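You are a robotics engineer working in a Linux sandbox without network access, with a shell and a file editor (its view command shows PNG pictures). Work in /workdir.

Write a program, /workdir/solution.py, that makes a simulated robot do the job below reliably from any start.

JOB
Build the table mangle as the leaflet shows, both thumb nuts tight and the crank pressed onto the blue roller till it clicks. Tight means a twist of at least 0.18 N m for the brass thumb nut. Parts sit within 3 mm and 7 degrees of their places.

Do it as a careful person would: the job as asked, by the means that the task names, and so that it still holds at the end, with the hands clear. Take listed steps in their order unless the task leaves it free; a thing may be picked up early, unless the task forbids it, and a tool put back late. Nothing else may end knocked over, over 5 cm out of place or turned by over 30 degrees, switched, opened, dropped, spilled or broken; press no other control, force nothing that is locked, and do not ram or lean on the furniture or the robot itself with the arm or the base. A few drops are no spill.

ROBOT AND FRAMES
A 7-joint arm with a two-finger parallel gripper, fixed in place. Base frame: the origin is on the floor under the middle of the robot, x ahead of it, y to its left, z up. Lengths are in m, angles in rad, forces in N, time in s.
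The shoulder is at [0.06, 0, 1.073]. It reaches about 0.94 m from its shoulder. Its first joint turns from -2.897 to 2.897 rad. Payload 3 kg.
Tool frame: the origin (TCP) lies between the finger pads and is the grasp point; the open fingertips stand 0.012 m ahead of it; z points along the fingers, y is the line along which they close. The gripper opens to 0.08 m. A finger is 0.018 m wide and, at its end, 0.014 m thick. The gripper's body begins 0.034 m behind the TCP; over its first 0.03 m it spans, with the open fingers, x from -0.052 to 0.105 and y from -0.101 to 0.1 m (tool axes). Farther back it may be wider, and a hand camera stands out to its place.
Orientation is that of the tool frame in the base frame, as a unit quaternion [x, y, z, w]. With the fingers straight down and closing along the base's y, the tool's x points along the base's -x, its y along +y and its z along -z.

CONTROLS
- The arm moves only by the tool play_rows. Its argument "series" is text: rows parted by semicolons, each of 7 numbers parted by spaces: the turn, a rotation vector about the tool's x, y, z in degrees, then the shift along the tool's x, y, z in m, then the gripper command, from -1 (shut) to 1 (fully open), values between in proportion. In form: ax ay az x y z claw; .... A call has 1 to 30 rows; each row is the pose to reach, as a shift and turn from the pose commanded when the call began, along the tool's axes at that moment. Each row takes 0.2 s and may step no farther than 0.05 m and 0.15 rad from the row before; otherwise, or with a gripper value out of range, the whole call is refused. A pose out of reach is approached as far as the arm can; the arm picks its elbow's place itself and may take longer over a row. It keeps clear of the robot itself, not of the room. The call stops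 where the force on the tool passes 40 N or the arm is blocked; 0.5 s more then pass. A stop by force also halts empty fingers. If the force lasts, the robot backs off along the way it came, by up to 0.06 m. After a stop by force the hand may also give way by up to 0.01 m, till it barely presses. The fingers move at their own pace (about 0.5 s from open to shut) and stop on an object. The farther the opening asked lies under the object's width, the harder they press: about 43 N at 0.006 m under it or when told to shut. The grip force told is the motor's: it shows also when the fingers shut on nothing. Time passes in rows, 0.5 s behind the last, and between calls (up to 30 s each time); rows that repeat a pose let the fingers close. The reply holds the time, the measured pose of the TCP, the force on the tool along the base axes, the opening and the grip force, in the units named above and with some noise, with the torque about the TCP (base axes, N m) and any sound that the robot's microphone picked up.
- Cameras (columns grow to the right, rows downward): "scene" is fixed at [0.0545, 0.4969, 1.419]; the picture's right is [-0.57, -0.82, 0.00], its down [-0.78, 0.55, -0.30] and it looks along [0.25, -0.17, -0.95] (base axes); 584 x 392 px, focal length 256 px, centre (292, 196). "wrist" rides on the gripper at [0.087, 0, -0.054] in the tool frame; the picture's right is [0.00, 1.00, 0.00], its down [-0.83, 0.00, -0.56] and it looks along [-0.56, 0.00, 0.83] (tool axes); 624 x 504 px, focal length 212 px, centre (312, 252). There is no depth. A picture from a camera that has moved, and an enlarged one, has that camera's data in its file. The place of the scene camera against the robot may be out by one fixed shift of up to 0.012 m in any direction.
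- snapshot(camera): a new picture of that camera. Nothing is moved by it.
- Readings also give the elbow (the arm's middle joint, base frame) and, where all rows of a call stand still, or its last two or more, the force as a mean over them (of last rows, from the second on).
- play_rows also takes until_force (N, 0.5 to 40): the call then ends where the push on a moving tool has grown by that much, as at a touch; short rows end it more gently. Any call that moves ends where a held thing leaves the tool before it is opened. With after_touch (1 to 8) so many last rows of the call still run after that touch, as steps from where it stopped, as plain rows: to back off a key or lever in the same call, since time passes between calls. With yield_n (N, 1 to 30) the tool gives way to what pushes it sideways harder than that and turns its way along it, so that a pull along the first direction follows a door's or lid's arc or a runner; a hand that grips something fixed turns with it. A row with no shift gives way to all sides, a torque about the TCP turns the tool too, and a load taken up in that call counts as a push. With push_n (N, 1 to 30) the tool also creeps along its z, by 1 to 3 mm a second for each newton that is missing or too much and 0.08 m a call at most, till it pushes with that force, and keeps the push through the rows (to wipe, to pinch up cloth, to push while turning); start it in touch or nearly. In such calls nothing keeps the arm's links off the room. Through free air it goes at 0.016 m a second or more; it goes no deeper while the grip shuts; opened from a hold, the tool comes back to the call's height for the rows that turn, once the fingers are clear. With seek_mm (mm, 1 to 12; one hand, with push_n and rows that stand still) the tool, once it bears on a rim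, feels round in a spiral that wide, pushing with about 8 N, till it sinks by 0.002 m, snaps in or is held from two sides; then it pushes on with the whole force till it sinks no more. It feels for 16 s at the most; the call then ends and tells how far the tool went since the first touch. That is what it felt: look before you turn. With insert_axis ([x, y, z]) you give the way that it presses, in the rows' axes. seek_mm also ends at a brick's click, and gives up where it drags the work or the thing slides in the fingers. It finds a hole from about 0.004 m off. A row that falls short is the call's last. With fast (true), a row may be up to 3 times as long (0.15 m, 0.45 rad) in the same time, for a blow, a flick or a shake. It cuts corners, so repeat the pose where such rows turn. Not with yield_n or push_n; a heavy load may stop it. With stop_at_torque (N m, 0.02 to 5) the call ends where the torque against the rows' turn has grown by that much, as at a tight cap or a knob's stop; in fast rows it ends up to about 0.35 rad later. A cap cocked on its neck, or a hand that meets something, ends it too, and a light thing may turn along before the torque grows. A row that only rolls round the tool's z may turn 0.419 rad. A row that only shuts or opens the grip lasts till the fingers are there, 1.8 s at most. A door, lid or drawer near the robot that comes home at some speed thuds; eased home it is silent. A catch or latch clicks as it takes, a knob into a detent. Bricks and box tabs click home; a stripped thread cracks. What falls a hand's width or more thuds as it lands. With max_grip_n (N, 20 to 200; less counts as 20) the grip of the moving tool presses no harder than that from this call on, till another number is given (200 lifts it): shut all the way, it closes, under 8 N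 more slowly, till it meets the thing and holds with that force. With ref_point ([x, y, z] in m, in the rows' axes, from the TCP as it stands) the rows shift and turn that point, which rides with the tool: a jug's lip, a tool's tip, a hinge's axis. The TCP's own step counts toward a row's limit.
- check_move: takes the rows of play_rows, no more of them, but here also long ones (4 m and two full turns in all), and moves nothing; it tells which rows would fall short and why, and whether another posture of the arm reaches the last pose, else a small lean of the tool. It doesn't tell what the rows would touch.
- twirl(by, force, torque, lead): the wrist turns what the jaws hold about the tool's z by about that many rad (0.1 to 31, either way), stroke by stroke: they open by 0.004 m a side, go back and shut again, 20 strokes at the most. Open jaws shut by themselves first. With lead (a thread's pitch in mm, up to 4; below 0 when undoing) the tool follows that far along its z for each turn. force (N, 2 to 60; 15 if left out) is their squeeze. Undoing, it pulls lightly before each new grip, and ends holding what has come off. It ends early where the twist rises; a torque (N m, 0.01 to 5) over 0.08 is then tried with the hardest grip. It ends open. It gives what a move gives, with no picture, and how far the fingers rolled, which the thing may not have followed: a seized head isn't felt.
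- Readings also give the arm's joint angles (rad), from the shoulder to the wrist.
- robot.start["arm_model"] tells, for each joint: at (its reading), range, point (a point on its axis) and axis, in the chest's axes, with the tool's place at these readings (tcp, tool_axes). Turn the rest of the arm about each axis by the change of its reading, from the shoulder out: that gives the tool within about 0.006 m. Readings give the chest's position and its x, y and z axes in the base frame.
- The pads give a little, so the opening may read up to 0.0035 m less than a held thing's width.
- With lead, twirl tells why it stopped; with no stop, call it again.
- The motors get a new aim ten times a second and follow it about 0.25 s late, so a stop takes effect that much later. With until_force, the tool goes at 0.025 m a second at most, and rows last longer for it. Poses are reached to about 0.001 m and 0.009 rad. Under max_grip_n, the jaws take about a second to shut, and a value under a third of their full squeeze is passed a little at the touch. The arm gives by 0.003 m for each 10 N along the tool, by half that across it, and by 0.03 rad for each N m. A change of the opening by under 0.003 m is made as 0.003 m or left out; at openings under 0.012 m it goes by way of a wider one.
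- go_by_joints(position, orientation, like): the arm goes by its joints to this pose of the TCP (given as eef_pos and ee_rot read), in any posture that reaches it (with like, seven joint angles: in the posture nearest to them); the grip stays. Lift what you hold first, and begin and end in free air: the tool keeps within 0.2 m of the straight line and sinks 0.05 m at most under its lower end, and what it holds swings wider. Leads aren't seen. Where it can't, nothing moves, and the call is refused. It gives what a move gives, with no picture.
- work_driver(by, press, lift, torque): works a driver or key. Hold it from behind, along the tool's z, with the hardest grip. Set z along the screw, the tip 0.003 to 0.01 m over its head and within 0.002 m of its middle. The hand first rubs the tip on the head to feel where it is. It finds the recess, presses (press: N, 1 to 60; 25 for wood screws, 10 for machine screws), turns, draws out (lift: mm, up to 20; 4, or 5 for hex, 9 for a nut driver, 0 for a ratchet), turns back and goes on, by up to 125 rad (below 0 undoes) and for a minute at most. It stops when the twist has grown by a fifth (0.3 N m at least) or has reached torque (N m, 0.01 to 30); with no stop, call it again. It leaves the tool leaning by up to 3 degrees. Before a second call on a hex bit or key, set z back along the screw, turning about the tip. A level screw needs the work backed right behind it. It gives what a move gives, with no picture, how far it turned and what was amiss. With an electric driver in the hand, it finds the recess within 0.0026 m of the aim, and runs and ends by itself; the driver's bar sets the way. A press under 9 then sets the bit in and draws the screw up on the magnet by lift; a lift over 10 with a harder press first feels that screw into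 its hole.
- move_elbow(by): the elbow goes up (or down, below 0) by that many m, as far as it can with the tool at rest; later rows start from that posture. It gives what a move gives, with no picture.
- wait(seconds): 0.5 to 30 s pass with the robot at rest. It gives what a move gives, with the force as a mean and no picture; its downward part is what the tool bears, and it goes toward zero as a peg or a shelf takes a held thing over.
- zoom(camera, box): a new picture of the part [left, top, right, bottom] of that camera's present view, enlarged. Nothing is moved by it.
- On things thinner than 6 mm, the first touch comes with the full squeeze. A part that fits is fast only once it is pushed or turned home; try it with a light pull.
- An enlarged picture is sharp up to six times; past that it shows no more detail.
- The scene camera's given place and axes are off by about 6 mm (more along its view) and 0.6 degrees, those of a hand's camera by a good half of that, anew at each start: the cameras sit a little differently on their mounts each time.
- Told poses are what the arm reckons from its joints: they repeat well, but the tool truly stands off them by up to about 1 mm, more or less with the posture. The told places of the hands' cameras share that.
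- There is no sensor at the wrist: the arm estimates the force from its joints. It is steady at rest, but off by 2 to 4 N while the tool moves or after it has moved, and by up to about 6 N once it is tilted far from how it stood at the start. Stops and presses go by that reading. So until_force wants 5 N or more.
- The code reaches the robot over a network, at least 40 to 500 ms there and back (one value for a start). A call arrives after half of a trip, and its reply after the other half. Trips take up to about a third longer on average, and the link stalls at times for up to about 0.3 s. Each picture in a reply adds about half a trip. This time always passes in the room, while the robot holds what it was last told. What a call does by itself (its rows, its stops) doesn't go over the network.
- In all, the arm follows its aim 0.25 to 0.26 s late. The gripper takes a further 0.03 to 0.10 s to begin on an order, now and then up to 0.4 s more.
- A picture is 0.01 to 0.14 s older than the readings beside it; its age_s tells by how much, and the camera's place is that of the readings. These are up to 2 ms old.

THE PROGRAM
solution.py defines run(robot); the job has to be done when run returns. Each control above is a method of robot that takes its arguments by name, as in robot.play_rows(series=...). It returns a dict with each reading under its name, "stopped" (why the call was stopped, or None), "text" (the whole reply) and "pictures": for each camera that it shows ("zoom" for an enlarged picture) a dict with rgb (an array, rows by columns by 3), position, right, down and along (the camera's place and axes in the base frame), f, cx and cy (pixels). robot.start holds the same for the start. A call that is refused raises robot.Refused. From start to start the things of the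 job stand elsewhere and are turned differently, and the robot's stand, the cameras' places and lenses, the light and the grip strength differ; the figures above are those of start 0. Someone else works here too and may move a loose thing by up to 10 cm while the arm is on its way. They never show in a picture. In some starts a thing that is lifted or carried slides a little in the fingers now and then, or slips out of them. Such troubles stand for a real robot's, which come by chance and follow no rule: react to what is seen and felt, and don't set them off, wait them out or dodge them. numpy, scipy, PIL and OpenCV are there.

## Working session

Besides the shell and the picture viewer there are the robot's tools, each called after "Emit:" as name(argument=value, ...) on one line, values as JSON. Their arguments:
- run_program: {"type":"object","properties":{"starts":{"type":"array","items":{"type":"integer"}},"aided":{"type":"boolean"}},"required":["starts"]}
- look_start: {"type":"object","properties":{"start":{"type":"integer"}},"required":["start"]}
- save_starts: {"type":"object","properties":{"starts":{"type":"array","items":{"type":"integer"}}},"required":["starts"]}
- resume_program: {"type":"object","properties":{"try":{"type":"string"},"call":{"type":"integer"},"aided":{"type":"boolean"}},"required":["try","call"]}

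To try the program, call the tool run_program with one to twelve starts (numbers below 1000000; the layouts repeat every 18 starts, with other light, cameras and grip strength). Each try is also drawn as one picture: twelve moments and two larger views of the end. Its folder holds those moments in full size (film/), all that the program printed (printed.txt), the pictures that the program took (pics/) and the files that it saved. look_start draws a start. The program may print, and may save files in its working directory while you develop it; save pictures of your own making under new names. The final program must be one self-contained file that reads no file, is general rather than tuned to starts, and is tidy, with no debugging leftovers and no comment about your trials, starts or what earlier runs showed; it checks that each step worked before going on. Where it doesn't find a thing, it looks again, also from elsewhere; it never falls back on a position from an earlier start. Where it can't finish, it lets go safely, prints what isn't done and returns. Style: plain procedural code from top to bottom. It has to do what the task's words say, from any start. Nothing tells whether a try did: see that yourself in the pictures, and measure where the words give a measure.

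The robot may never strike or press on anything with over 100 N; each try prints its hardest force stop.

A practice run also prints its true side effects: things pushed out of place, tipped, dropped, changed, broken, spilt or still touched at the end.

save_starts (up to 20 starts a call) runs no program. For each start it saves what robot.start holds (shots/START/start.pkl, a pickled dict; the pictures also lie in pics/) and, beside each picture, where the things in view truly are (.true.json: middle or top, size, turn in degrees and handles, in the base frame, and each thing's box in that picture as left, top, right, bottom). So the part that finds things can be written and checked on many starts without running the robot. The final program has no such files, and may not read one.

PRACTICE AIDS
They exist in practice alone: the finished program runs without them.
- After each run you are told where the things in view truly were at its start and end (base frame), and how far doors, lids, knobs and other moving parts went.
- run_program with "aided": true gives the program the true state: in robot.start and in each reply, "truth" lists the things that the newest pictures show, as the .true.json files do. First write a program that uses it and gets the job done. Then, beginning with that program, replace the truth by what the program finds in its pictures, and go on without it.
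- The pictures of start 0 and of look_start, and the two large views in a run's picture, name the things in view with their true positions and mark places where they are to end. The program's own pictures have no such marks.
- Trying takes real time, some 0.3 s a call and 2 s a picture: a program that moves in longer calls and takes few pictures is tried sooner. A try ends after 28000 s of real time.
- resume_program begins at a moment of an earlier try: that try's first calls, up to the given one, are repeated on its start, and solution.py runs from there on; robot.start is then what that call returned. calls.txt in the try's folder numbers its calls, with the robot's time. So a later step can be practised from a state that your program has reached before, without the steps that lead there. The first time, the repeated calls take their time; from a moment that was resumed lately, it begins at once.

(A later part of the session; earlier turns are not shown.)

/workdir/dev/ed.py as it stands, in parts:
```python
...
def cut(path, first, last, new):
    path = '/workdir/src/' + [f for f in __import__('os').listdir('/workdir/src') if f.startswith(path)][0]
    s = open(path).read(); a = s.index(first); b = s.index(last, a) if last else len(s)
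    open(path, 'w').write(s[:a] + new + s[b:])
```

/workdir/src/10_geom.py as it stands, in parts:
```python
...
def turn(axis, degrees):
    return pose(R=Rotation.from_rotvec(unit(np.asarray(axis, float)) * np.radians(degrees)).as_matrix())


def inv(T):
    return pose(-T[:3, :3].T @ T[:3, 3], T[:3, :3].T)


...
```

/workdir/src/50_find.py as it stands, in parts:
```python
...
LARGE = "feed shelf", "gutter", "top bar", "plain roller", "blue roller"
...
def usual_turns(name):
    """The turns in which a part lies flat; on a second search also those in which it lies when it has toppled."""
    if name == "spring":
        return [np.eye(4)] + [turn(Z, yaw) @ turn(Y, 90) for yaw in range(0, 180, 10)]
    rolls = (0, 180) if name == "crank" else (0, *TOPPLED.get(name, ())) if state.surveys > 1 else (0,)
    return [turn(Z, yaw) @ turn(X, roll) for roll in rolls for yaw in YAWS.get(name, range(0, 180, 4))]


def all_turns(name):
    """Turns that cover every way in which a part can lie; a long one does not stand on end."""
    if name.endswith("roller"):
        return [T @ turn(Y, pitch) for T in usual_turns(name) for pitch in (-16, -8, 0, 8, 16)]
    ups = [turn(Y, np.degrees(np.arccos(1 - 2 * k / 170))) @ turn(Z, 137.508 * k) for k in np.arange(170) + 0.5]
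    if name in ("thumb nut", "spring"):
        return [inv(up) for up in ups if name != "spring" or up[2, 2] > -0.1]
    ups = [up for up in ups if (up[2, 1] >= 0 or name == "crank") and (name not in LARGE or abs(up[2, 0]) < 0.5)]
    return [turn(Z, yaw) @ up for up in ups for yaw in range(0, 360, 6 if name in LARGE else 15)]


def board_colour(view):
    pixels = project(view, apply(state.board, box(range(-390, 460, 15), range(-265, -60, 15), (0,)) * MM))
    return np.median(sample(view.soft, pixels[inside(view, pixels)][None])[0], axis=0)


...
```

```bash
cd /workdir; cat src/80_build.py
```

```text
# ---------------------------------------------------------------- putting parts in

TIGHT = 0.18
TWO_WAYS = [np.eye(4), turn(Z, 180)]
ANY_WAY = [turn(Z, yaw) for yaw in range(0, 360, 15)]


def frame_from_here(marks, frame):
    """The frame's pose as the hand's camera sees it round the marks, free of the arm's own errors."""
    view = photo(apply(state.frame, marks * MM), 6)
    screens = placed(state.built) + [(SHAPES[state.held.name], view.tool @ state.held.T)]
    T, share, _ = fit(FRAME, frame, [view], trust(0.7, 0.1), (2.5, 2, 1.5, 1, 0.7, 0.7), screens)
    centre = pose(marks.mean(0) * MM); log('frame here %.2f' % share, g6(inv(state.frame) @ T @ centre, centre)); show(view, FRAME, T)  # dev
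    return T if share > 0.4 else frame


def bring_near(step):
    """Carries the held part to where its way in begins, or in front of that, and makes sure of how it lies in the hand.
    Gives the tool's poses at the seat and at the beginning of the way in, both counted from the frame."""
    held = state.held
    for _ in range(4):
        seat, room = seat_for(held.T, held.width, step, 0.045)
        log('seat room %.1f' % room)  # dev
        if room < 0.5:
            raise Trouble("the hand has no room to put the %s in as it holds it" % step.name)
        seat = seat @ inv(held.T)
        ways_in = [shift(z=mm) @ pose(-step.way * (step.depth + STAND_OFF) * MM) @ seat for mm in range(0, 61, 15)]
        front = state.frame @ pose(step.side * step.aside * MM)
        way_in = next((tool for tool in ways_in if not step.aside or free_room(front @ tool) > 5), ways_in[-1])
        carry_to(front @ way_in, [state.frame @ way_in, state.frame @ seat])
        before = held.T
        look_in_hand()
        if max(distance(before, held.T)) < 2:
            return seat @ before @ inv(held.T), way_in @ before @ inv(held.T)
    raise Trouble("the %s keeps sliding in the fingers" % step.name)


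def slide_in(goal, way):
    """Feels the held part level along a way to a pose. Where it meets something, it is tried a little to each side.
    Gives the shift that got it there."""
    left = None
    for mm in 0, 3, -3, 6, -6:
        aside = pose(np.cross(way, Z) * mm * MM)
        if mm:
            move(pose(-way * (left + 6) * MM) @ aside @ goal, step=5)
        left = feel(aside @ goal, way, 7)
        if left < 2:
            log('SLID IN', mm) if mm else None  # dev
            return aside
        move(pose(-way * (left + 6) * MM) @ aside @ goal, step=10)
    raise Trouble("the %s met something in front of its place" % state.held.name)


def line_up(step):
    """Brings the held part to its way in and measures it against the frame; gives the tool's pose at the seat."""
    seat, way_in = bring_near(step)
    x, _, z = step.place[:3, 3] / MM
    marks = box((x - 15, x + 15), (-30, 30), (90, 160)) if x else box((-110, 110), (-30, 30), (10, 160))
    frame, aside = state.frame, np.eye(4)
    if step.aside:
        frame = frame_from_here(marks if z > 50 else box((-110, 110), (-70, 0), (10, 60)), frame)
        move(frame @ pose(step.side * step.aside * MM) @ way_in)
        state.way_back = frame[:3, :3] @ step.side, state.aim
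        aside = slide_in(frame @ way_in, -frame[:3, :3] @ step.side)
    state.way_back = -state.frame[:3, :3] @ step.way, state.aim
    return aside @ frame_from_here(marks, frame) @ seat


def work_in(seated, step, enough):
    """Feels the held part along its way to the seat till it is within so many millimetres. Where it catches, it is
    tried a little to each side, first to the side that it is pushed to."""
    way = state.frame[:3, :3] @ step.way
    sides = np.array([Y, np.cross(step.way, Y)]) @ state.frame[:3, :3].T
    beyond = 0 if step.early else 1.5
    for k, aside in enumerate([(0, 0), (1, 0), (-1, 0), (1.8, 0), (0, 1), (0, -1), (-1.8, 0)]):
        goal = pose((aside @ sides + beyond * way) * MM) @ seated
        if k:
            move(pose(-way * (left + 5) * MM) @ goal, step=5)
        left = feel(goal, way, step.force, max(12, step.depth / 5))
        if left - beyond < enough:
            log('WENT IN', step.name, k, ((aside @ sides) @ state.frame[:3, :3]).round(1), 'tool x', (state.aim[:3, 0] @ state.frame[:3, :3]).round(1)) if k else None  # dev
            return
        if not k:
            sides *= np.where(sides @ state.force < 0, -1, 1)[:, None]
        move(pose(-way * (left + 5) * MM) @ goal, step=10)
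    raise Trouble("the %s did not go in" % step.name)


def lower_in(step):
    """Lets the held part down into its place and leaves it there."""
    work_in(line_up(step), step, 2)
    shelf = step.name == "feed shelf"
    state.built.append(Part(step.name, raised(let_go(5 if shelf else 3).T, -step.early)))
    if shelf:
        back_out(45)
    draw_back()


def twist_after_turn():
    """Turns the tool on clockwise by a little, and gives the twist about the vertical that the arm then feels."""
    play([state.aim @ turn(Z, 4)] * 2)
    return state.reply["ft_torque"][2]


def tighten(over_nut):
    """Twirls the nut under the tool down its stud, then turns it on with the hardest grip till it bears a twist
    well over that asked for. The jaws open right then, before they ride over the nut's corners and push it back."""
    for _ in range(3):
        for _ in range(4):
            reply = note(state.robot.twirl(by=31, torque=0.3, lead=1))
            state.aim, state.opening = state.tool, state.width
            log('twirl', reply['stopped'], reply.get('fingers rolled'), on_board(state.tool[:3, 3]))  # dev
            if reply["stopped"]:
                break
        move(pose(over_nut, state.aim[:3, :3]) @ turn(Z, np.clip(np.degrees(-0.5 - state.joints[6]), -170, 170)), step=2)
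        idle = np.mean([twist_after_turn() for _ in range(6)][1:])
        set_opening(0)
        twists = []
        while len(twists) < 24 and (len(twists) < 3 or np.mean(twists[-3:]) < 1.6 * TIGHT):
            twists.append(twist_after_turn() - idle)
        log('TWIST idle %.2f' % idle, np.round(twists, 2), 'w %.1f' % state.width, state.heard)  # dev
        set_opening(37)
        if np.mean(twists[-3:]) >= 1.6 * TIGHT:
            return True
    return False


def screw_on(step):
    """Sets the held nut on its stud, searching round where it meets the stud's tip, and turns it till it is tight."""
    seated = line_up(step)
    if feel(seated, -Z, 8) > 1.5:
        play([state.aim] * 2, push_n=8, seek_mm=3)
        log('seek', state.reply['stopped'], g6(inv(state.frame) @ state.tool, inv(state.frame) @ seated))  # dev
    if (state.tool - seated)[2, 3] > 4 * MM:
        raise Trouble("the thumb nut did not go onto its stud")
    state.built.append(Part(step.name, raised(state.tool @ state.held.T, -step.early)))
    state.held = None
    if not tighten(at_height(state.tool, seated[2, 3] - (step.early - 0.5) * MM)[:3, 3]):
        state.faults.append("a thumb nut did not get tight")
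    draw_back()


def press_on(step):
    """Slides the held crank onto the blue roller's shaft and presses till it clicks. The roller, which gives way
    to the push, is drawn back to the middle, and the crank is left to sink till it hangs."""
    seated = line_up(step)
    way = state.frame[:3, :3] @ step.way
    state.heard = ""
    work_in(seated, step, 3)
    for _ in range(16):
        if "snap" in state.heard or "click" in state.heard:
            break
        play([pose(way * MM) @ state.aim] * 2)
        log('press', on_board(state.tool[:3, 3]), state.force @ state.frame[:3, :3], state.heard)  # dev
    else:
        raise Trouble("the crank did not click")
    state.built.append(Part(step.name, seated @ state.held.T))
    state.held, width = None, state.held.width
    play(line(state.aim, pose(way * ((seated - state.aim)[:3, 3] @ way)) @ state.aim, 2))
    set_opening(width + 6)
    back_out(60)
    note(state.robot.wait(seconds=25))


# ---------------------------------------------------------------- the leaflet's steps

def step_for(name, place, turns, depth, fasten=lower_in, early=0, way=-Z, lean=40, aside=0, side=-Y, force=11):
    """A step: the part's place in the frame, its like turns there, and how far before it the way in begins. The part
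    is let go early by so much, and comes to its way in level from a side, from so far aside."""
    seats = [pose(-way * early * MM) @ place @ T for T in turns]
    return SimpleNamespace(name=name, place=place, seats=seats, depth=depth, fasten=fasten, early=early, way=way,
                           lean=lean, aside=aside, side=side, force=force)


STEPS = [
    step_for("gutter", shift(z=12), TWO_WAYS, 16, early=1, aside=75),
    *[step_for("brass bearing", shift(s * UPRIGHT_X, 0, 30), TWO_WAYS, 38, early=67) for s in ENDS],
    step_for("plain roller", shift(z=51), TWO_WAYS, 95),
    step_for("blue roller", shift(z=89), TWO_WAYS[:1], 57),
    *[step_for("black bearing", shift(s * UPRIGHT_X, 0, 96), TWO_WAYS, 39) for s in ENDS],
    *[step_for("spring", shift(s * UPRIGHT_X, 0, 110), ANY_WAY, 25) for s in ENDS],
    step_for("top bar", shift(z=POST_TOP), TWO_WAYS, 26, aside=70),
    *[step_for("thumb nut", shift(s * UPRIGHT_X, -s * STUD_Y, 142), ANY_WAY, 11, screw_on, early=6, lean=2) for s in ENDS],
    step_for("crank", shift(124.5, 0, 89), [np.eye(4), turn(X, 180)], 18, press_on, way=-X, aside=45, side=X,
             force=8),
    step_for("feed shelf", shift(0, -52, 12), TWO_WAYS, 18, lean=70, aside=48, force=8),
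]
BLUE_ROLLER = [step.name for step in STEPS].index("blue roller")


def measure(part, step):
    """Looks how a part sits in the frame. Gives its offset from its place in the frame's millimetres and how many
    degrees it is askew, or None where it does not show there."""
    views = [None]
    for _ in range(2):
        views = look_at(centre_of(part), radius_of(part.name) + (22 if part.name in SMALL else 0), part, views[0])
        frame, share = frame_in(views, (4, 3, 2, 1.5, 1, 0.7))
        if share < 0.3 or distance(frame @ step.place, state.frame @ step.place)[0] > 2.5:
            log('frame in doubt %.2f' % share, g6(frame @ step.place, state.frame @ step.place))  # dev
            follow_frame()
            frame, share = frame_in(views, (4, 3, 2, 1.5, 1, 0.7))
        seen = frame @ inv(state.frame)
        screens = [(FRAME, frame)] + [(SHAPES[other.name], seen @ other.T) for other in state.built if other is not part]
        guesses, belief = [seen @ part.T, frame @ step.place], trust(2, 3)
        if part.name == "crank":
            guesses = [frame @ step.place @ turn(X, angle) for angle in range(-180, 1, 10)]
        elif part.name.endswith("roller"):
            guesses = [frame @ shift(x) @ step.place for x in (-3, 0, 3)]
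        elif part.name == "gutter":
            belief = trust((2, 2, 0.3), (0.5, 0.5, 3))
        elif part.name == "spring":
            guesses, belief = [frame @ shift(z=z) @ step.place for z in (0, 10)], trust((2, 2, 0.03), 3)
        T, share, _ = best_fit(SHAPES[part.name], guesses, views, belief, (3, 2, 1.5, 1, 0.7, 0.5), screens)
        built_log(part, step, inv(frame) @ T, share, views, T, frame)  # dev
        if share > 0.45:
            part.T = inv(seen) @ T
            return offset_of(inv(frame) @ T, step)
    return None


def offset_of(T, step):
    point = middle_of(step.name) * (step.name != "crank")
    axes = [0] if step.name == "crank" or step.name.endswith("roller") else [2] if len(step.seats) > 2 else [0, 2]
    askew = max(np.degrees(np.arccos(min(1, abs(T[:3, k] @ step.place[:3, k])))) for k in axes)
    return (apply(T, point) - apply(step.place, point)) / MM, askew


def grip_in_frame(part, tools, width, opening):
    """Shuts the jaws on a part that is built in, in the roomiest of the tool's poses; gives that pose."""
    tools = [tool for tool in tools if in_reach(tool, tool @ shift(z=-HOVER))]
    tool = max(tools, key=lambda tool: least_room(PALM, tool, standing()), default=None)
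    if tool is None or least_room(PALM, tool, standing()) < 0:
        raise Trouble("the hand cannot get at the %s" % part.name)
    state.opening = opening
    travel(tool @ shift(z=-1.5 * HOVER), [tool])
    close_on(tool, -tool[:3, 2], width)
    return tool


def slide_roller(part, mm):
    """Slides a roller along its axis, holding it by its body, or by the crank's hub once that is on."""
    by_hub = any(other.name == "crank" for other in state.built)
    z, width = on_board(part.T[:3, 3])[2], 22 if by_hub else 38
    places = [(-31, 0, 0), (31, 180, 0), (-39, 0, -8), (39, 180, -8)]
    if by_hub:
        places = [(127.5 - mm, yaw, tilt) for yaw, tilt in ((180, 22), (180, 28), (0, -28), (0, -34))]
    grip_in_frame(part, [state.frame @ shift(x, 0, z + 3 * by_hub) @ pointing_down(yaw, tilt) for x, yaw, tilt in places],
                  width, width + 12)
    ease_to(pose(state.frame[:3, 0] * mm * MM) @ state.tool)
    set_opening(width + 12)
    draw_back()


def off_its_peg(step):
    """Looks straight down on a step's spring. Gives by how many millimetres, along the rollers, it stands off its
    bearing's peg and off its place in the frame; noughts where the picture does not tell."""
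    top = state.frame @ step.place @ shift(z=24)
    tools = [top @ shift(z=115) @ pointing_down(yaw) @ pose(-CAMERA[:3, 3]) for yaw in range(0, 360, 30)]
    travel(min(tools, key=lambda tool: distance(tool, state.aim)[1] + 1000 * (not in_reach(tool))))
    view = photo(apply(top, box((-12, 12), (-16, 16), (-24, 0)) * MM), 3)
    frame = frame_in([view], (3, 2, 1.5, 1, 0.7))[0]
    rocked = [frame @ step.place @ shift(z=-13) @ turn(X, degrees) @ shift(z=-1) for degrees in (-5, 0, 5)]
    bearing, share, _ = best_fit(SHAPES["black bearing"], rocked, [view], trust((1, 1, 0.05), (0.05, 0.05, 3)),
                                 (1.5, 1, 0.7, 0.5), [(FRAME, frame), (SHAPES["spring"], frame @ step.place)])
    guesses = [bearing @ shift(*offset) for offset in box((-1, 0, 1), (-1, 0, 1), (14,))]
    coil, coil_share, _ = best_fit(TOP_COIL, guesses, [view], trust((2, 2, 0.05), 0.05), (1, 0.7, 0.5, 0.4))
    log('PEG %.2f %.2f' % (share, coil_share), ((inv(bearing) @ coil)[:2, 3] / MM).round(2), 'bearing', g6(inv(frame) @ bearing @ shift(z=14), step.place)[:3], 'coil', (apply(inv(frame) @ coil, [0, 0, .021]) / MM).round(1)); show(view, TOP_COIL, coil); show(view, 'black bearing', bearing, 1)  # dev
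    return [(inv(T) @ coil)[0, 3] / MM * (min(share, coil_share) > 0.5) for T in (bearing, frame @ step.place)]


def centre_spring(number):
    """A spring has play on its peg, and so has its bearing in the frame. Where the two add up,
    the spring is set back on the peg."""
    spring = state.built[number]
    for _ in range(2):
        off, in_all = off_its_peg(STEPS[number])
        if not 0.4 < abs(off) < 2.5 or in_all * np.sign(off) < 1.2:
            return
        x = apply(inv(state.frame), centre_of(spring))[0] / MM
        tool = grip_in_frame(spring, [state.frame @ shift(x, 0, 130) @ pointing_down(yaw) for yaw in (90, -90)], 17.2, 26)
        across = pose(-state.frame[:3, 0] * (off + 0.3 * np.sign(off)) * MM)
        ease_to(raised(across @ tool, 1))
        log('CENTRE spring %.1f' % off, g6(inv(state.frame) @ state.tool, inv(state.frame) @ across @ tool))  # dev
        spring.T = across @ spring.T
        set_opening(26)
        draw_back()


def centre_roller(number):
    """A roller has play along its axis and can creep; this keeps it in the middle."""
    part, step = state.built[number], STEPS[number]
    for _ in range(3):
        found = measure(part, step)
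        if found is None or abs(found[0][0]) < 1.3:
            return
        log('CENTRE', part.name, found[0])  # dev
        slide_roller(part, -found[0][0])


def confirm(number):
    """Checks that a step's part sits in its place. One that does not, or turns up elsewhere, counts as loose again."""
    part, step = state.built[number], STEPS[number]
    if step.name.endswith("roller"):
        centre_roller(number)
    if step.name == "spring":
        centre_spring(number)
    found = measure(part, step)
    if sits_well(found, 2.8) or step.fasten is not lower_in:
        return
    lacking = missing().count(step.name)
    state.built.remove(part)
    if found:
        state.loose.append(part)
    else:
        survey()
        if missing().count(step.name) > lacking:
            return state.built.append(part)
    raise Trouble("the %s does not sit as it should" % step.name)


def sits_well(found, mm):
    return found is not None and np.linalg.norm(found[0]) < mm and found[1] < 7


def after_slip(step):
    """A part that slipped out right over its place may have fallen into it, and is looked for there first."""
    part, state.slipped = state.slipped, None
    place = state.frame @ step.place
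    if part.name == step.name and np.linalg.norm((part.T - place)[:2, 3]) < 12 * MM:
        if step.fasten is lower_in:
            state.built.append(Part(step.name, place))
        elif step.fasten is screw_on:
            state.loose.append(Part(step.name, raised(place, step.early)))


def carry_out(number):
    """One step of the leaflet, tried again where something goes wrong."""
    step = STEPS[number]
    checkpoint(); log('=====', number, step.name)  # dev
    for _ in range(8):
        try:
            draw_back()
            if state.slipped:
                after_slip(step)
            if len(state.built) == number:
                mishaps = state.held.mishaps if state.held else 0
                if state.held and (mishaps > 1 or state.held.name != step.name):
                    put_down()
                if mishaps:
                    follow_frame()
                if not state.held:
                    if step.name == "black bearing":
                        centre_roller(BLUE_ROLLER)
                    fetch(step)
                step.fasten(step)
            return confirm(number)
        except (Trouble, state.robot.Refused) as trouble:
            print("Trying again: %s." % trouble)
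            if state.held:
                state.held.mishaps += 1
            log('TROUBLE', trouble); checkpoint()  # dev
    raise Trouble("the %s could not be fitted" % step.name)


def inspect():
    """A last look at all that is built, but for the springs, which are shut in under the top bar."""
    centre_roller(BLUE_ROLLER)
    for part, step in zip(state.built, STEPS):
        if step.name != "spring" and not sits_well(measure(part, step), 3):
            state.faults.append("the %s may not sit in its place" % step.name)


def clear_hand():
    """Sets down what is still held, if need be right where the hand is, and takes the hand well away."""
    for attempt in range(4):
        try:
            draw_back()
            if state.held and attempt < 3:
                put_down()
            elif state.held:
                set_down_at(at_height(state.aim, state.board[2, 3]))
            state.opening = FULL_OPENING
            return travel(state.board @ shift(0, -170, 280) @ pointing_down(-90))
        except (Trouble, state.robot.Refused) as trouble:
            print("Trying again: %s." % trouble)
    state.faults.append("the hand could not be taken away")


def begin(robot):
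    arm = {key: np.array(value) for key, value in robot.start["arm_model"].items()}
    arm["chest"] = np.array(robot.start["chest position"])
    vars(state).update(robot=robot, arm=arm, shoulder=arm["chest"] + arm["point"][0], mount=np.eye(4),
                       focal=robot.start["pictures"]["wrist"]["f"], opening=FULL_OPENING, heard="", way_back=None,
                       built=[], loose=[], leaflet=[], held=None, faults=[], surveys=0, unfound=None, slipped=None,
                       failed=[])
    note(robot.start)
    state.aim = state.tool


def run(robot):
    robot = Spy(robot)  # dev
    resume(robot) if CP else None  # dev
    if not CP:  # dev
        begin(robot)
    try:
        if not CP:  # dev
            find_frame()
        for number in range(len(state.built), len(STEPS)):
            carry_out(number)
        inspect()
    except (Trouble, robot.Refused) as trouble:
        state.faults.append(str(trouble))
    if state.leaflet:
        clear_hand()
    if len(state.built) < len(STEPS):
        state.faults.append("still to be fitted: " + ", ".join(step.name for step in STEPS[len(state.built):]))
    print("Not done: %s." % "; ".join(state.faults) if state.faults else "The mangle is built.")
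    report()  # dev
```

```bash
cd /workdir; cat dev/devlib.py; cat dev/off.py; cat dev/sh1.py; cat dev/sh2.py; cat dev/ed.py; nproc; free -g
```

```text
# ---- dev helpers
import json, os, time
np.set_printoptions(precision=2, suppress=True, linewidth=190)
TRUTH = []; CP = None
NAME = {'mangle gutter':'gutter','drive roller':'blue roller','coil spring':'spring','mangle top bar':'top bar','brass thumb nut':'thumb nut','black roller crank':'crank'}
def g6(A, B): d = gap(A, B); return np.r_[d[:3] / MM, np.degrees(d[3:])].round(1)
def log(*a):
    with open('log.txt', 'a') as f: print('[%d]' % getattr(state, 'calls', 0), *a, file=f)
def show(view, shape, T, back=0):
    im = view.rgb[:, :, ::-1].copy()
    if shape is not None:
        for p in edge_points(SHAPES[shape] if isinstance(shape, str) else shape, T, view, view.screens)[1]:
            cv2.circle(im, tuple(int(round(x * 8)) for x in p - .5), 7, (0, 255, 0), -1, cv2.LINE_AA, 3)
    cv2.imwrite('s%03d.jpg' % (state.calls - back), im)
def keep_view(v, name, **extra):
    cv2.imwrite(name + '.png', v.rgb[:, :, ::-1])
    json.dump(dict(position=v.told[:3,3].tolist(), right=v.told[:3,0].tolist(), down=v.told[:3,1].tolist(), along=v.told[:3,2].tolist(), f=v.f, cx=v.centre[0], cy=v.centre[1], width=state.width, **extra), open(name + '.json', 'w'))
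def keep_views(views, name):
    for i, v in enumerate(views): keep_view(v, '%s%03d_%d' % (name, state.calls, i))
    checkpoint(quiet=True)
def checkpoint(quiet=False):
    import pickle
    d = {k: getattr(state, k) for k in ('mount','frame','aim','opening','focal','arm','shoulder','grey','calls','way_back','faults','surveys','unfound','joints','failed','leaflet','board') if hasattr(state, k)}
    d.update(built=[(p.name, p.T) for p in state.built], loose=[(p.name, p.T) for p in state.loose], held=state.held, truth=TRUTH, slipped=state.slipped and (state.slipped.name, state.slipped.T))
    pickle.dump(d, open('cp%03d.pkl' % state.calls, 'wb'))
    if not quiet: log('CHECKPOINT cpu %.0f' % time.process_time())
def nearest_truth(p, name=None):
    ts = [t for t in TRUTH if t['call'] >= state.calls - 2 and t['n'] in SHAPES and name in (None, t['n'])]
    return min(ts, key=lambda t: np.linalg.norm(t['centre'] - p)) if ts else None
def seen_log(best, score, spot, views):
    p = centre_of(best) if best else spot; t = nearest_truth(p)
    log('match', best and best.name, '%.2f' % score, on_board(p).round(), best and 'lean %.0f' % lean_of(best.name, best.T), t and 'truth %s T%d %s' % (t['n'], t['tilt'], ((p - t['centre']) / MM).round(1)))
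    show(views[1], best and best.name, best and best.T)
    if not best or score < .7 or (t and t['n'] != best.name): keep_views(views, 'close')
def built_log(part, step, rel, share, views, T, frame):
    t = nearest_truth(centre_of(part), part.name); o = offset_of(rel, step); F = [u for u in TRUTH if 'frame' in u['n']]
    tr = ''
    if t and F:
        R = state.frame[:3, :3]; tr = 'truth %s T%d' % ((((np.array(t['centre']) - F[0]['centre']) @ R) / MM + [0, -9, 79] - apply(step.place, middle_of(part.name)) / MM).round(1), t['tilt'])
    log('SITS %s %.2f' % (part.name, share), o[0].round(1), '%.1f' % o[1], tr, 'frame', g6(inv(state.frame) @ frame @ step.place, step.place)[:3]); show(views[1], part.name, T)
    if share < .6: keep_views(views, 'sits')
class Spy:
    def __init__(s, r): s.r = r; s.start = r.start; s.Refused = r.Refused; state.calls = 0; s.eat(r.start)
    def eat(s, rep):
        for t in rep.get('truth') or []:
            n = NAME.get(t['name'], t['name'])
            TRUTH[:] = [u for u in TRUTH if not (u['n'] == n and (n not in SMALL or np.linalg.norm(np.subtract(u['centre'], t['centre'])) < .01))] + [dict(t, n=n, call=state.calls)]
        return rep
    def __getattr__(s, n):
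        def f(**k):
            state.calls += 1; rep = s.eat(getattr(s.r, n)(**k))
            with open('replies.txt', 'a') as g: print(state.calls, n, {a: b for a, b in k.items() if a != 'series'}, rep['text'].replace('\n', ' | ') if n != 'zoom' else '', file=g)
            if n != 'zoom':
                tail = rep['text'].split('chest axes')[-1].partition('\n')[2].replace('\n', ' | ')
                tail = ' | '.join(t for t in tail.split(' | ') if not t.startswith('stops so far'))
                if tail and n != 'twirl' and not ('until_force' in k and tail.startswith('stopped in row') and 'grown' in tail and 'heard' not in tail): log('   TEXT', tail[:200])
            return rep
        return f
def resume(robot):
    import pickle, base64
    d = pickle.loads(base64.b64decode(CP))
    vars(state).update(robot=robot, heard='', unfound=None, slipped=None, failed=[]); note(robot.start)
    TRUTH[:] = d.pop('truth', TRUTH); d.pop('joints', None)
    for k, v in d.items(): setattr(state, k, [Part(*p) for p in v] if k in ('built', 'loose') else v and Part(*v) if k == 'slipped' else v)
def report():
    log('END', state.faults, 'cpu %.0f' % time.process_time(), 't', state.reply['t'])
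import sys,json,glob,os,time,pickle
for f in sorted(glob.glob('/workdir/src/[0-8]*.py')): exec(compile(open(f).read(),f,'exec'))
np.set_printoptions(precision=2,suppress=True,linewidth=190)
_s=pickle.load(open('/workdir/shots/0/start.pkl','rb'))
state.arm={k:np.array(v) for k,v in _s['arm_model'].items()}; state.arm['chest']=np.array(_s['chest position']); state.shoulder=state.arm['chest']+state.arm['point'][0]
state.mount=np.eye(4); state.focal=212; state.leaflet=[]
def load(n,width=None):
    d=json.load(open(n+'.json')); d['rgb']=cv2.imread(n+'.png')[:,:,::-1].copy()
    state.width=width if width is not None else d.get('width',80); v=as_view(d); v.meta=d; v.name='/'.join(n.split('/')[-2:]); return v
def true_frame(d):
    f=[t for t in json.load(open(d+'/truth.json')) if 'frame' in t['name']][0]
    return pose([*f['centre'][:2],.729])@turn(Z,f['yaw'])@shift(0,9,0)
def use(d):
    state.mount,state.frame=np.load(f'/workdir/dev/cal/{os.path.basename(d)}.npy')
def overlay(v,items,screens=()):
    im=v.rgb[:,:,::-1].copy()
    for shape,T in items:
        Q,px,n=edge_points(shape,T,v,[*v.screens,*screens])
        for p in px: cv2.circle(im,tuple(int(round(x*8)) for x in p-.5),7,(0,255,0),-1,cv2.LINE_AA,3)
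    cv2.putText(im,getattr(v,'name',''),(4,16),0,.55,(0,255,255),1); return im
def sheet(ims,cols,sc=1,out='/workdir/dev/t.png'):
    ims=[cv2.resize(i,None,fx=sc,fy=sc,interpolation=cv2.INTER_AREA) for i in ims]
    h=max(i.shape[0] for i in ims); w=max(i.shape[1] for i in ims)
    ims=[np.pad(i,((0,h-i.shape[0]),(0,w-i.shape[1]),(0,0))) for i in ims]
    while len(ims)%cols: ims.append(ims[0]*0)
    cv2.imwrite(out,np.vstack([np.hstack(ims[i:i+cols]) for i in range(0,len(ims),cols)]))
def g6(A,B): d=gap(A,B); return np.r_[d[:3]/MM,np.degrees(d[3:])]
NAME={'mangle gutter':'gutter','drive roller':'blue roller','coil spring':'spring','mangle top bar':'top bar','brass thumb nut':'thumb nut','black roller crank':'crank'}
def truths(d):
    out=[]
    for t in json.load(open(d+'/truth.json')):
        n=NAME.get(t['name'],t['name'])
        if n in SHAPES: out.append((n,np.array(t['centre']),t))
    return out
def mosaic(d,i):
    a,b=load(f'{d}/survey{i}0'),load(f'{d}/survey{i}1'); f=a.f*.75
    def span(v): return (np.array([[0,0],[624,504]])-v.centre)/v.f
    lo=np.minimum(span(a)[0],span(b)[0]); hi=np.maximum(span(a)[1],span(b)[1]); lo[0]=max(span(a)[0,0],span(b)[0,0]); hi[0]=min(span(a)[1,0],span(b)[1,0])
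    size=((hi-lo)*f).astype(int); g=np.stack(np.meshgrid(np.arange(size[0]),np.arange(size[1])),-1)+.5; flat=g/f+lo
    im=sample(a.rgb,flat*a.f+a.centre); pb=flat*b.f+b.centre; m=inside(b,pb,0)&~inside(a,flat*a.f+a.centre,0); im[m]=sample(b.rgb,pb)[m]
    state.width=80; v=as_view(dict(a.meta,rgb=im,f=f,cx=-lo[0]*f,cy=-lo[1]*f)); v.name=f'{d[-2:]}/{i}'; return v
def log(*a): print(*a)
def restore(f):
    d=pickle.load(open(f,'rb')); d.pop('truth',None)
    for k,v in d.items(): setattr(state,k,[Part(*p) for p in v] if k in('built','loose') else v)
    state.width=state.held.width if state.held else state.opening; state.tool=state.aim
def paths(f):
    for l in open(f):
        q0,aim,ser,q1=json.loads(l); aim=np.array(aim)
        rows=[np.array(r.split(),float) for r in ser.split(';')]
        yield np.array(q0),[aim@pose(r[3:6],Rotation.from_rotvec(np.radians(r[:3])).as_matrix()) for r in rows],np.array(q1)
def seen_log(*a): pass
def show(*a): pass
def keep_views(*a): pass
def built_log(*a): pass
def checkpoint(*a): pass
def zoom_file(run, call):
    zs=[int(l.split()[0]) for l in open(f'{run}/replies.txt') if l.split()[1]=='zoom']
    return sorted(glob.glob(f'{run}/pics/*zoom*.png'),key=lambda f:int(os.path.basename(f).split('_')[0]))[zs.index(call)][:-4]
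exec(open('/workdir/dev/sp_data.py').read())
def log(*a): LOG.append(' '.join(map(str,a)))
cs=[c for c in cases('truth feed shelf|match feed shelf','runs/037_start*') if c.call>590 and c.run[-3:] in('t98','102')]
ims=[]
for c in cs:
    if len(sys.argv)>1 and str(c.call) not in sys.argv[1:]: continue
    views=enter(c); LOG=[]; state.loose=[p for p in state.loose if p.name!='feed shelf']; state.built=[p for p in state.built if p.name!='feed shelf']; state.surveys=2
    t=time.time(); m,s=best_match(['feed shelf'],c.spot,views)
    print(c.run,c.call,'was',c.got,c.score,'T',c.tilt,c.delta,'->',m and '%.2f lean %.0f'%(s,lean_of(m.name,m.T)), m and on_board(centre_of(m)).round(),LOG,'%.0fs'%(time.time()-t),flush=True)
    ims.append(overlay(views[0],[(SHAPES[m.name],m.T)] if m else [],standing()))
sheet(ims,5,0.5)
exec(open('/workdir/dev/sp_data.py').read())
def log(*a): pass
cs=[c for c in cases('truth feed shelf|match feed shelf','runs/037_start98') if c.call>640]
name='feed shelf'; S=SHAPES[name]; ims=[]
for c in cs:
    views=enter(c); state.loose=[]; state.built=[p for p in state.built if p.name!='feed shelf']; state.surveys=2
    R=turn(X,-58); T=state.frame@pose(np.array([11.4,-67,22])*MM-R[:3,:3]@middle_of(name),R[:3,:3])
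    T2,e,col=refine(name,[T],views,standing())
    print(c.call,'%.2f %.2f'%(e,col),g6(T2,T).round(1),plausible(Part(name,T2),views,None),least_room(S,T2,ground()[:2]+standing()[:-1]))
    ims.append(overlay(views[0],[(S,T2)],standing()))
sheet(ims[:12],4,0.6)
def sub(path, old, new, count=1):
    path = '/workdir/src/' + [f for f in __import__('os').listdir('/workdir/src') if f.startswith(path)][0]
    s = open(path).read()
    assert old in s, (path, old)
    open(path, 'w').write(s.replace(old, new, count))
def cut(path, first, last, new):
    path = '/workdir/src/' + [f for f in __import__('os').listdir('/workdir/src') if f.startswith(path)][0]
    s = open(path).read(); a = s.index(first); b = s.index(last, a) if last else len(s)
    open(path, 'w').write(s[:a] + new + s[b:])
2
               total        used        free      shared  buff/cache   available
Mem:               3           0           3           0           0           3
Swap:              0           0           0
```

```bash
cd /workdir; cat dev/kin.py; cat dev/kins.sh; cat dev/sp_data.py; ls dev runs
```

```text
"""offline planning test: python dev/kin.py layout [seed] [drops]"""
exec(open('/workdir/dev/off.py').read())
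import sys, traceback
L = int(sys.argv[1]); seed = int(sys.argv[2]) if len(sys.argv) > 2 else 0; drops = int(sys.argv[3]) if len(sys.argv) > 3 else 0
rng = np.random.default_rng(seed * 100 + L); LOG = []
def log(*a):
    s = ' '.join(map(str, a)); LOG.append(s)
    if os.environ.get('V'): print(s)
def settle(name, T):
    pts = SHAPES[name]['corners']; com = np.mean([s.mean(0) for s in SHAPES[name]['solids'][:1]], 0) if name in ('top bar', 'feed shelf', 'thumb nut') else middle_of(name)
    if name == 'black bearing': com = np.array([0, 0, .008])
    if name == 'crank': com = np.array([.022, .028, 0])
    eq = ConvexHull(pts).equations; d = -T[2, :3]
    for _ in range(30):
        t = -(eq[:, :3] @ com + eq[:, 3]) / np.maximum(eq[:, :3] @ d, 1e-9); d = eq[t.argmin(), :3]
    R = Rotation.align_vectors([-Z], [T[:3, :3] @ d])[0].as_matrix()
    T2 = pose(R=R) @ T
    if name.endswith('roller'): T2 = turn(Z, heading(T2[:, 0]))
    if name == 'spring' and T2[2, 2] < -.5: T2 = T2 @ turn(X, 180)
    return resting(name, T2, apply(T, middle_of(name)))
S = pickle.load(open(f'/workdir/shots/{L}/start.pkl', 'rb'))
things = {}
for cam in 'scene', 'wrist':
    for t in json.load(open(f'/workdir/shots/{L}/pics/000_{cam}.true.json'))['things']: things[(t['name'], tuple(t['centre']))] = t
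class Refused(Exception): pass
class Fake:
    start = S; Refused = Refused; w = None; n = 0
    def reply(s, T, q, width, **k):
        return dict({'eef_pos': T[:3, 3], 'ee_rot': Rotation.from_matrix(T[:3, :3]).as_quat(), 'joint angles': q, 'grip_width': width * MM, 'ft_force': [0, 0, 0], 'ft_torque': [0, 0, .5 * (state.opening == 0)], 'text': 'heard: snap\n' * (len(state.built) == 12 and not state.heard), 'stopped': None}, **k)
    def play_rows(s, series, **o):
        rows = [np.array(r.split(), float) for r in series.split(';')]; q = state.joints; T = state.aim
        for r in rows:
            T1 = state.aim @ pose(r[3:6], Rotation.from_rotvec(np.radians(r[:3])).as_matrix())
            mm, dg = distance(T, T1); assert mm < 50.01 and dg < 8.6, (mm, dg)
            q1, m = track([T1], q); s.n += 1
            if m < -0.0: log('!! LIMIT', q1.round(2), on_board(T1[:3, 3]).round()); return s.reply(T, q, state.width, text='out of reach')
            q, T = q1, T1
            room = least_room(PALM, T, ground() + [(FRAME, state.frame)] + placed(state.built + state.loose))
            if room < 0.5: log('!! PALM %.1f' % room, on_board(T[:3, 3]).round())
            if state.held and drops and 'until_force' not in o and len(rows) > 2 and rng.random() < drops / 450:
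                name = state.held.name; P = T @ state.held.T; h = on_board(P[:3, 3])[2]
                for _ in range(200):
                    spot = apply(P, middle_of(name)) + np.r_[rng.normal(0, (10 + h / 4 + _) * MM, 2), 0]
                    R = pose(R=Rotation.from_rotvec(rng.normal(0, min(h / 100, 2) * (1 if name in SMALL or name == 'crank' else .25), 3)).as_matrix()) @ P
                    Q = settle(name, pose(spot - R[:3, :3] @ middle_of(name), R[:3, :3]))
                    if least_room(SHAPES[name], Q, standing() + ground()[2:]) > -1 and on_board(spot)[1] > -300: break
                HIDDEN.append(Part(name, Q)); log('!  DROP', name, on_board(spot).round(), 'lean %.0f' % lean_of(name, Q))
                return s.reply(T, q, 0, stopped='left', text='left the tool')
        return s.reply(T, q, max(state.opening, s.w) if state.opening == 0 else state.opening)
    def move_elbow(s, by): return s.reply(state.aim, elbow_up(state.aim)[0][0], state.width)
    def go_by_joints(s, position, orientation, like): log('!  SWING', np.round(like, 1), state.joints.round(1)); return s.reply(pose(position, Rotation.from_quat(orientation).as_matrix()), np.array(like), state.width)
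    def wait(s, seconds): return s.reply(state.aim, state.joints, state.width)
    def twirl(s, **k): return s.reply(state.aim, state.joints, 38, stopped='twist')
robot = Fake(); begin(robot)
F = [t for t in things.values() if 'frame' in t['name']][0]
state.frame = state.board = pose([*F['centre'][:2], .729]) @ turn(Z, F['yaw']) @ shift(0, 9, 0)
state.leaflet = [(LEAFLET_STAND, state.board @ shift(40, 110, -9))]
HIDDEN = []
for t in things.values():
    n = NAME.get(t['name'], t['name'])
    if n not in SHAPES: continue
    R = turn(Z, t['yaw'] + 90 * n.endswith('roller'))
    if n == 'blue roller': R = state.frame @ turn(Z, 0); R = pose(R=R[:3, :3])
    if n == 'crank': R = turn(Z, t['yaw'] + 90 * seed) @ turn(X, 180 * (seed % 2))
    elif not n.endswith('roller'): R = R @ turn(X if n != 'top bar' else Y, t['tilt'])
    T = resting(n, R, np.array(t['centre'])); HIDDEN.append(Part(n, T))
names = [s.name for s in STEPS]
for p in HIDDEN: names.remove(p.name)
for n in names:
    while True:
        T = resting(n, turn(Z, rng.uniform(0, 360)), apply(state.board, np.array([rng.uniform(-380, 100), rng.uniform(-260, -100), 0]) * MM))
        if least_room(SHAPES[n], T, placed(HIDDEN)) > 8: HIDDEN.append(Part(n, T)); break
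def photo(*a): return SimpleNamespace(camera=state.tool @ CAMERA, screens=[])
def find_frame(): glide(state.board @ shift(0, -60, 290) @ pointing_down(-90))
def survey():
    state.opening = 80; survey_views((0, -70, 70)[state.surveys % 3]); state.surveys += 1
    while HIDDEN:
        p = HIDDEN.pop()
        if p.name not in LARGE: look_at(centre_of(p), 36, needed=False)
        state.loose.append(p)
    state.unfound = missing()
def locate(part):
    look_at(centre_of(part), radius_of(part.name) + 10, part)
    if getattr(part, 'seen', 0) == 0 and part in PUT: part.T = settle(part.name, part.T); log('   lies', part.name, 'lean %.0f' % lean_of(part.name, part.T)); PUT.remove(part)
    return True
PUT = []; _put = put_down
def put_down(): _put(); PUT.append(state.loose[-1])
def check_again(part): return np.eye(4)
def look_in_hand(): pass
def frame_from_here(m, f): return f
_close = close_on
def close_on(tool, back, width): robot.w = width; _close(tool, back, width)
def measure(part, step):
    if part.name == 'crank': part.T = state.frame @ step.place @ turn(X, -90)
    if part.name == 'brass bearing': part.T = state.frame @ step.place
    look_at(centre_of(part), radius_of(part.name) + (22 if part.name in SMALL else 0), part); return np.zeros(3), 0
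def standing_out(v): return None
def frame_in(*a): return state.frame, 1
def fit(shape, T, *a, **k): return T, 1, None
def best_fit(shape, G, *a, **k): return G[0], 1, None
def search(*a): return []
def show(*a): pass
def keep_views(*a): pass
_off = off_its_peg
def off_its_peg(step): _off(step); OFF.append(1); return [len(OFF) % 2, 2]
OFF = []
def after_slip(step): state.slipped = None
def print(*a): log('PRINT', *a)
def checkpoint(*a):
    if 'DETOUR' in (LOG or [''])[-1] or 'TROUBLE' in (LOG or [''])[-1]:
        d = {k: getattr(state, k) for k in ('mount','frame','aim','opening','focal','arm','shoulder','way_back','faults','surveys','unfound','joints','leaflet','board')}
        d.update(built=[(p.name, p.T) for p in state.built], loose=[(p.name, p.T) for p in state.loose], held=state.held, goal=GOAL[-1])
        pickle.dump(d, open(f'/tmp/kin_{L}_{seed}.pkl', 'wb'))
        if sum('no clear way' in s or 'cannot get' in s or 'no free' in s for s in LOG if s.startswith('TROUBLE')) > 0: raise Exception('stuck ' + [s for s in LOG if s.startswith('=====')][-1])
GOAL = []; _travel = travel
def travel(g, *a): GOAL.append(g); _travel(g, *a)
import builtins; t0 = time.time()
def log(*a):
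    s = ' '.join(map(str, a)); LOG.append(s)
    if os.environ.get('V'): builtins.print(s)
try:
    find_frame()
    for k in range(len(STEPS)):
        carry_out(k)
        if k in (4, 12): slide_roller(state.built[4], 0.5); follow_frame()
    inspect(); clear_hand(); res = 'OK'
except Trouble as e: res = 'FAIL %s' % e
except Exception: res = 'CRASH ' + traceback.format_exc()[-(700 if 'stuck' not in traceback.format_exc()[-60:] else 45):].strip()
builtins.print('#', L, seed, res, 'rows', robot.n, 'cpu %.0f' % (time.time() - t0), 'detours', sum('DETOUR' in s for s in LOG), 'putdowns', [' '.join(s.split()[2:4]) for s in LOG if s.startswith('put down')],
    'seat', [float(s.split()[-1]) for s in LOG if s.startswith('seat room') and float(s.split()[-1]) < 4])
for s in [s for s in LOG if s.startswith('!') or s.startswith('TROUBLE') and 'slipped' not in s][:5]: builtins.print('     ', s[:150])
#!/bin/sh
# usage: kins.sh out seed drops layouts...
export OMP_NUM_THREADS=1 OPENBLAS_NUM_THREADS=1; out=$1; seed=$2; drops=$3; shift 3; cd /workdir
echo "$@" | tr ' ' '\n' | xargs -P 2 -I{} python dev/kin.py {} $seed $drops > $out 2>&1
exec(open('/workdir/dev/off.py').read())
import re
def cases(pattern, runs='runs/0[23][0-9]_*'):
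    out=[]
    for d in sorted(glob.glob('/workdir/'+runs)):
        if not os.path.exists(d+'/log.txt') or not os.path.exists(d+'/replies.txt'): continue
        cps=sorted((int(re.search(r'cp(\d+)',f).group(1)),f) for f in glob.glob(d+'/cp*.pkl'))
        zs=[int(l.split()[0]) for l in open(d+'/replies.txt') if len(l.split())>1 and l.split()[1]=='zoom']
        files=sorted(glob.glob(d+'/pics/*zoom*.png'),key=lambda f:int(os.path.basename(f).split('_')[0]))
        if len(files)!=len(zs): continue
        seen=set()
        for l in open(d+'/log.txt'):
            m=re.match(r'\[(\d+)\] match (.*?) (\d\.\d\d) \[(.*?)\] .*truth (.*) T(\d+) \[(.*?)\]',l)
            if not m or not re.search(pattern,l): continue
            c=int(m.group(1))
            if c in seen or c not in zs: continue
            seen.add(c); k=zs.index(c); cp=[f for n,f in cps if n<=c and n>12] 
            if not cp: continue
            out.append(SimpleNamespace(run=os.path.basename(d),call=c,got=m.group(2),score=float(m.group(3)),p=np.array(m.group(4).split(),float),true=m.group(5),tilt=int(m.group(6)),delta=np.array(m.group(7).split(),float),cp=cp[-1],pics=[files[k-1][:-4],files[k][:-4]]))
    return out
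def enter(c):
    state.board=None; state.held=None; state.grey=None; state.opening=80
    restore(c.cp)
    if state.board is None: state.board=state.frame
    if not isinstance(state.leaflet,list): state.leaflet=[]
    c.spot=apply(state.board,c.p*MM); c.truth=c.spot-c.delta*MM
    state.loose=[p for p in state.loose if np.linalg.norm(centre_of(p)-c.truth)>0.015 or c.true=='feed shelf']
    views=[load(f,80) for f in c.pics]
    if state.grey is None:
        later=[pickle.load(open(f,'rb')).get('grey') for f in glob.glob(os.path.dirname(c.cp)+'/cp*.pkl')]
        state.grey=next(g for g in later if g is not None)
    return views
dev:
M7.npy
a1.py
a2.py
build.sh
cal
devlib.py
ed.py
ih.py
k1.py
k2.py
k3.py
k4.py
k5.py
kin.py
kins.sh
lay.py
lg.sh
lib0.py
m_fing.py
m_frame.py
m_parts.py
m_scene0.png
m_scene1.png
meas.py
mont.py
o1.py
o2.py
o3.py
o_c11.py
o_cal.py
o_close.py
o_dbg.py
o_gut.py
o_gut2.py
o_gut3.py
o_gut4.py
o_gut5.py
o_head.py
o_leaf.py
o_leaf2.py
o_m.py
o_mask.py
o_pd.py
o_peg.py
o_spots.py
o_sur.py
o_wall.py
o_way.py
off.py
rect.py
resume.sh
rp.sh
sh.py
sh1.py
sh2.py
sp1.py
sp2.py
sp3.py
sp4.py
sp5.py
sp_data.py
t.png
t2.png
t_aided.py
t_collect.py
t_probe.py
t_shake.py
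t_x.py
tile.py

runs:
002_start1
003_start7
004_start7
005_start7
006_start7
007_start7
008_start7
009_start18
009_start29
010_start19
010_start20
010_start21
010_start22
010_start23
010_start24
010_start25
010_start26
010_start27
011_start28
011_start29
011_start30
011_start33
011_start34
012_start7
013_start7
014_start7
015_start7
016_start7
017_start7
018_start7
019_start7
020_start7
021_start7
022_start7
023_start7
024_start7
025_start7
026_start36
026_start37
026_start38
026_start39
026_start41
026_start44
026_start46
026_start47
026_start48
026_start51
026_start52
026_start53
027_start0
027_start11
027_start2
027_start3
028_start0
028_start11
028_start2
028_start3
029_start11
029_start3
030_start13
030_start14
030_start4
030_start7
031_start13
032_start13
033_start58
033_start61
033_start65
033_start68
034_start58
035_start72
035_start74
035_start77
035_start82
035_start83
035_start84
036_start72
036_start77
036_start82
036_start83
037_start102
037_start105
037_start107
037_start92
037_start96
037_start98
```

```bash
cd /workdir; cat > /tmp/e1.py <<'EOF'
exec(open('/workdir/dev/ed.py').read())
cut('50', 'def all_turns', 'def board_colour', '''def all_turns(name):
    """Turns that cover every way in which a part can lie; a long one does not stand on end."""
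    if name.endswith("roller"):
        return [T @ turn(Y, pitch) for T in usual_turns(name) for pitch in (-16, -8, 0, 8, 16)]
    if name in LARGE:
        return [turn(Z, yaw) @ turn(Y, pitch) @ turn(X, roll)
                for yaw in range(0, 360, 6) for pitch in (-18, -8, 0, 8, 18) for roll in range(0, 181, 15)]
    ups = [turn(Y, np.degrees(np.arccos(1 - 2 * k / 170))) @ turn(Z, 137.508 * k) for k in np.arange(170) + 0.5]
    if name in ("thumb nut", "spring"):
        return [inv(up) for up in ups if name != "spring" or up[2, 2] > -0.1]
    return [turn(Z, yaw) @ up for up in ups if up[2, 1] >= 0 or name == "crank" for yaw in range(0, 360, 15)]


''')
EOF
python /tmp/e1.py; export OMP_NUM_THREADS=1 OPENBLAS_NUM_THREADS=1; (python dev/sh1.py 646 654 658 662 692 696 > /tmp/a.txt &  python dev/sh1.py 700 714 722 738 649 653 > /tmp/b.txt; wait); cat /tmp/a.txt /tmp/b.txt | cut -c1-260
```

```text
037_start98 646 was None 0.5 T 58 [18.7 24.1 17.5] -> 0.57 lean 74 [ 14. -70.  27.] ['   feed shelf False e0.57 c1.00 lean 74 True', '   feed shelf True e0.50 c0.60 lean 17 True'] 18s
037_start98 654 was feed shelf 0.66 T 90 [-23.2 -14.7  -2.6] -> 0.63 lean 74 [ 11. -70.  27.] ['   feed shelf False e0.63 c1.00 lean 74 True', '   feed shelf True e0.64 c0.72 lean 46 False'] 17s
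037_start98 658 was feed shelf 0.56 T 90 [-19.8 -18.7  -2.6] -> None None ['   feed shelf False e0.64 c0.77 lean 74 False', '   feed shelf True e0.55 c0.57 lean 17 False'] 17s
037_start98 662 was feed shelf 0.55 T 58 [ 4.6 -5.2  9. ] -> 0.75 lean 58 [ 13. -68.  23.] ['   feed shelf False e0.39 c1.00 lean 74 True', '   feed shelf True e0.75 c1.00 lean 58 True'] 17s
037_start98 692 was None 0.5 T 58 [13.8 16.  -2.3] -> 0.62 lean 60 [ 14. -69.  31.] ['   feed shelf False e0.63 c0.70 lean 0 False', '   feed shelf True e0.62 c1.00 lean 60 True'] 16s
037_start98 696 was None 0.5 T 58 [-14.6  39.6  -2.3] -> 0.55 lean 74 [ 10. -70.  27.] ['   feed shelf False e0.55 c1.00 lean 74 True', '   feed shelf True e0.61 c0.62 lean 31 False'] 17s
037_start102 649 was None 0.5 T 180 [ -6.8   9.6 -19.7] -> 0.90 lean 180 [-119. -214.   28.] ['   feed shelf False e0.90 c1.00 lean 180 True', '   feed shelf True e0.90 c1.00 lean 180 True'] 18s
037_start102 653 was None 0.5 T 180 [  3.2  -4.3 -19.7] -> 0.92 lean 180 [-118. -214.   28.] ['   feed shelf False e0.91 c1.00 lean 180 True', '   feed shelf True e0.92 c1.00 lean 180 True'] 19s
037_start98 700 was None 0.5 T 58 [ 50.5 -22.2  -2.3] -> 0.53 lean 74 [ 12. -73.  27.] ['   feed shelf False e0.53 c1.00 lean 74 True', '   feed shelf True e0.54 c1.00 lean 75 False'] 17s
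037_start98 714 was feed shelf 0.65 T 90 [-21.4 -14.4  -5.5] -> None None ['   feed shelf False e0.62 c0.74 lean 0 False', '   feed shelf True e0.68 c0.71 lean 46 False'] 16s
037_start98 722 was feed shelf 0.73 T 90 [-15.7 -19.   -5.1] -> None None ['   feed shelf False e0.61 c0.81 lean 12 False', '   feed shelf True e0.64 c0.76 lean 17 False'] 16s
037_start98 738 was feed shelf 0.75 T 90 [-16.5 -18.1  -6.3] -> None None ['   feed shelf False e0.55 c0.80 lean 0 False', '   feed shelf True e0.59 c0.75 lean 17 False'] 17s
```

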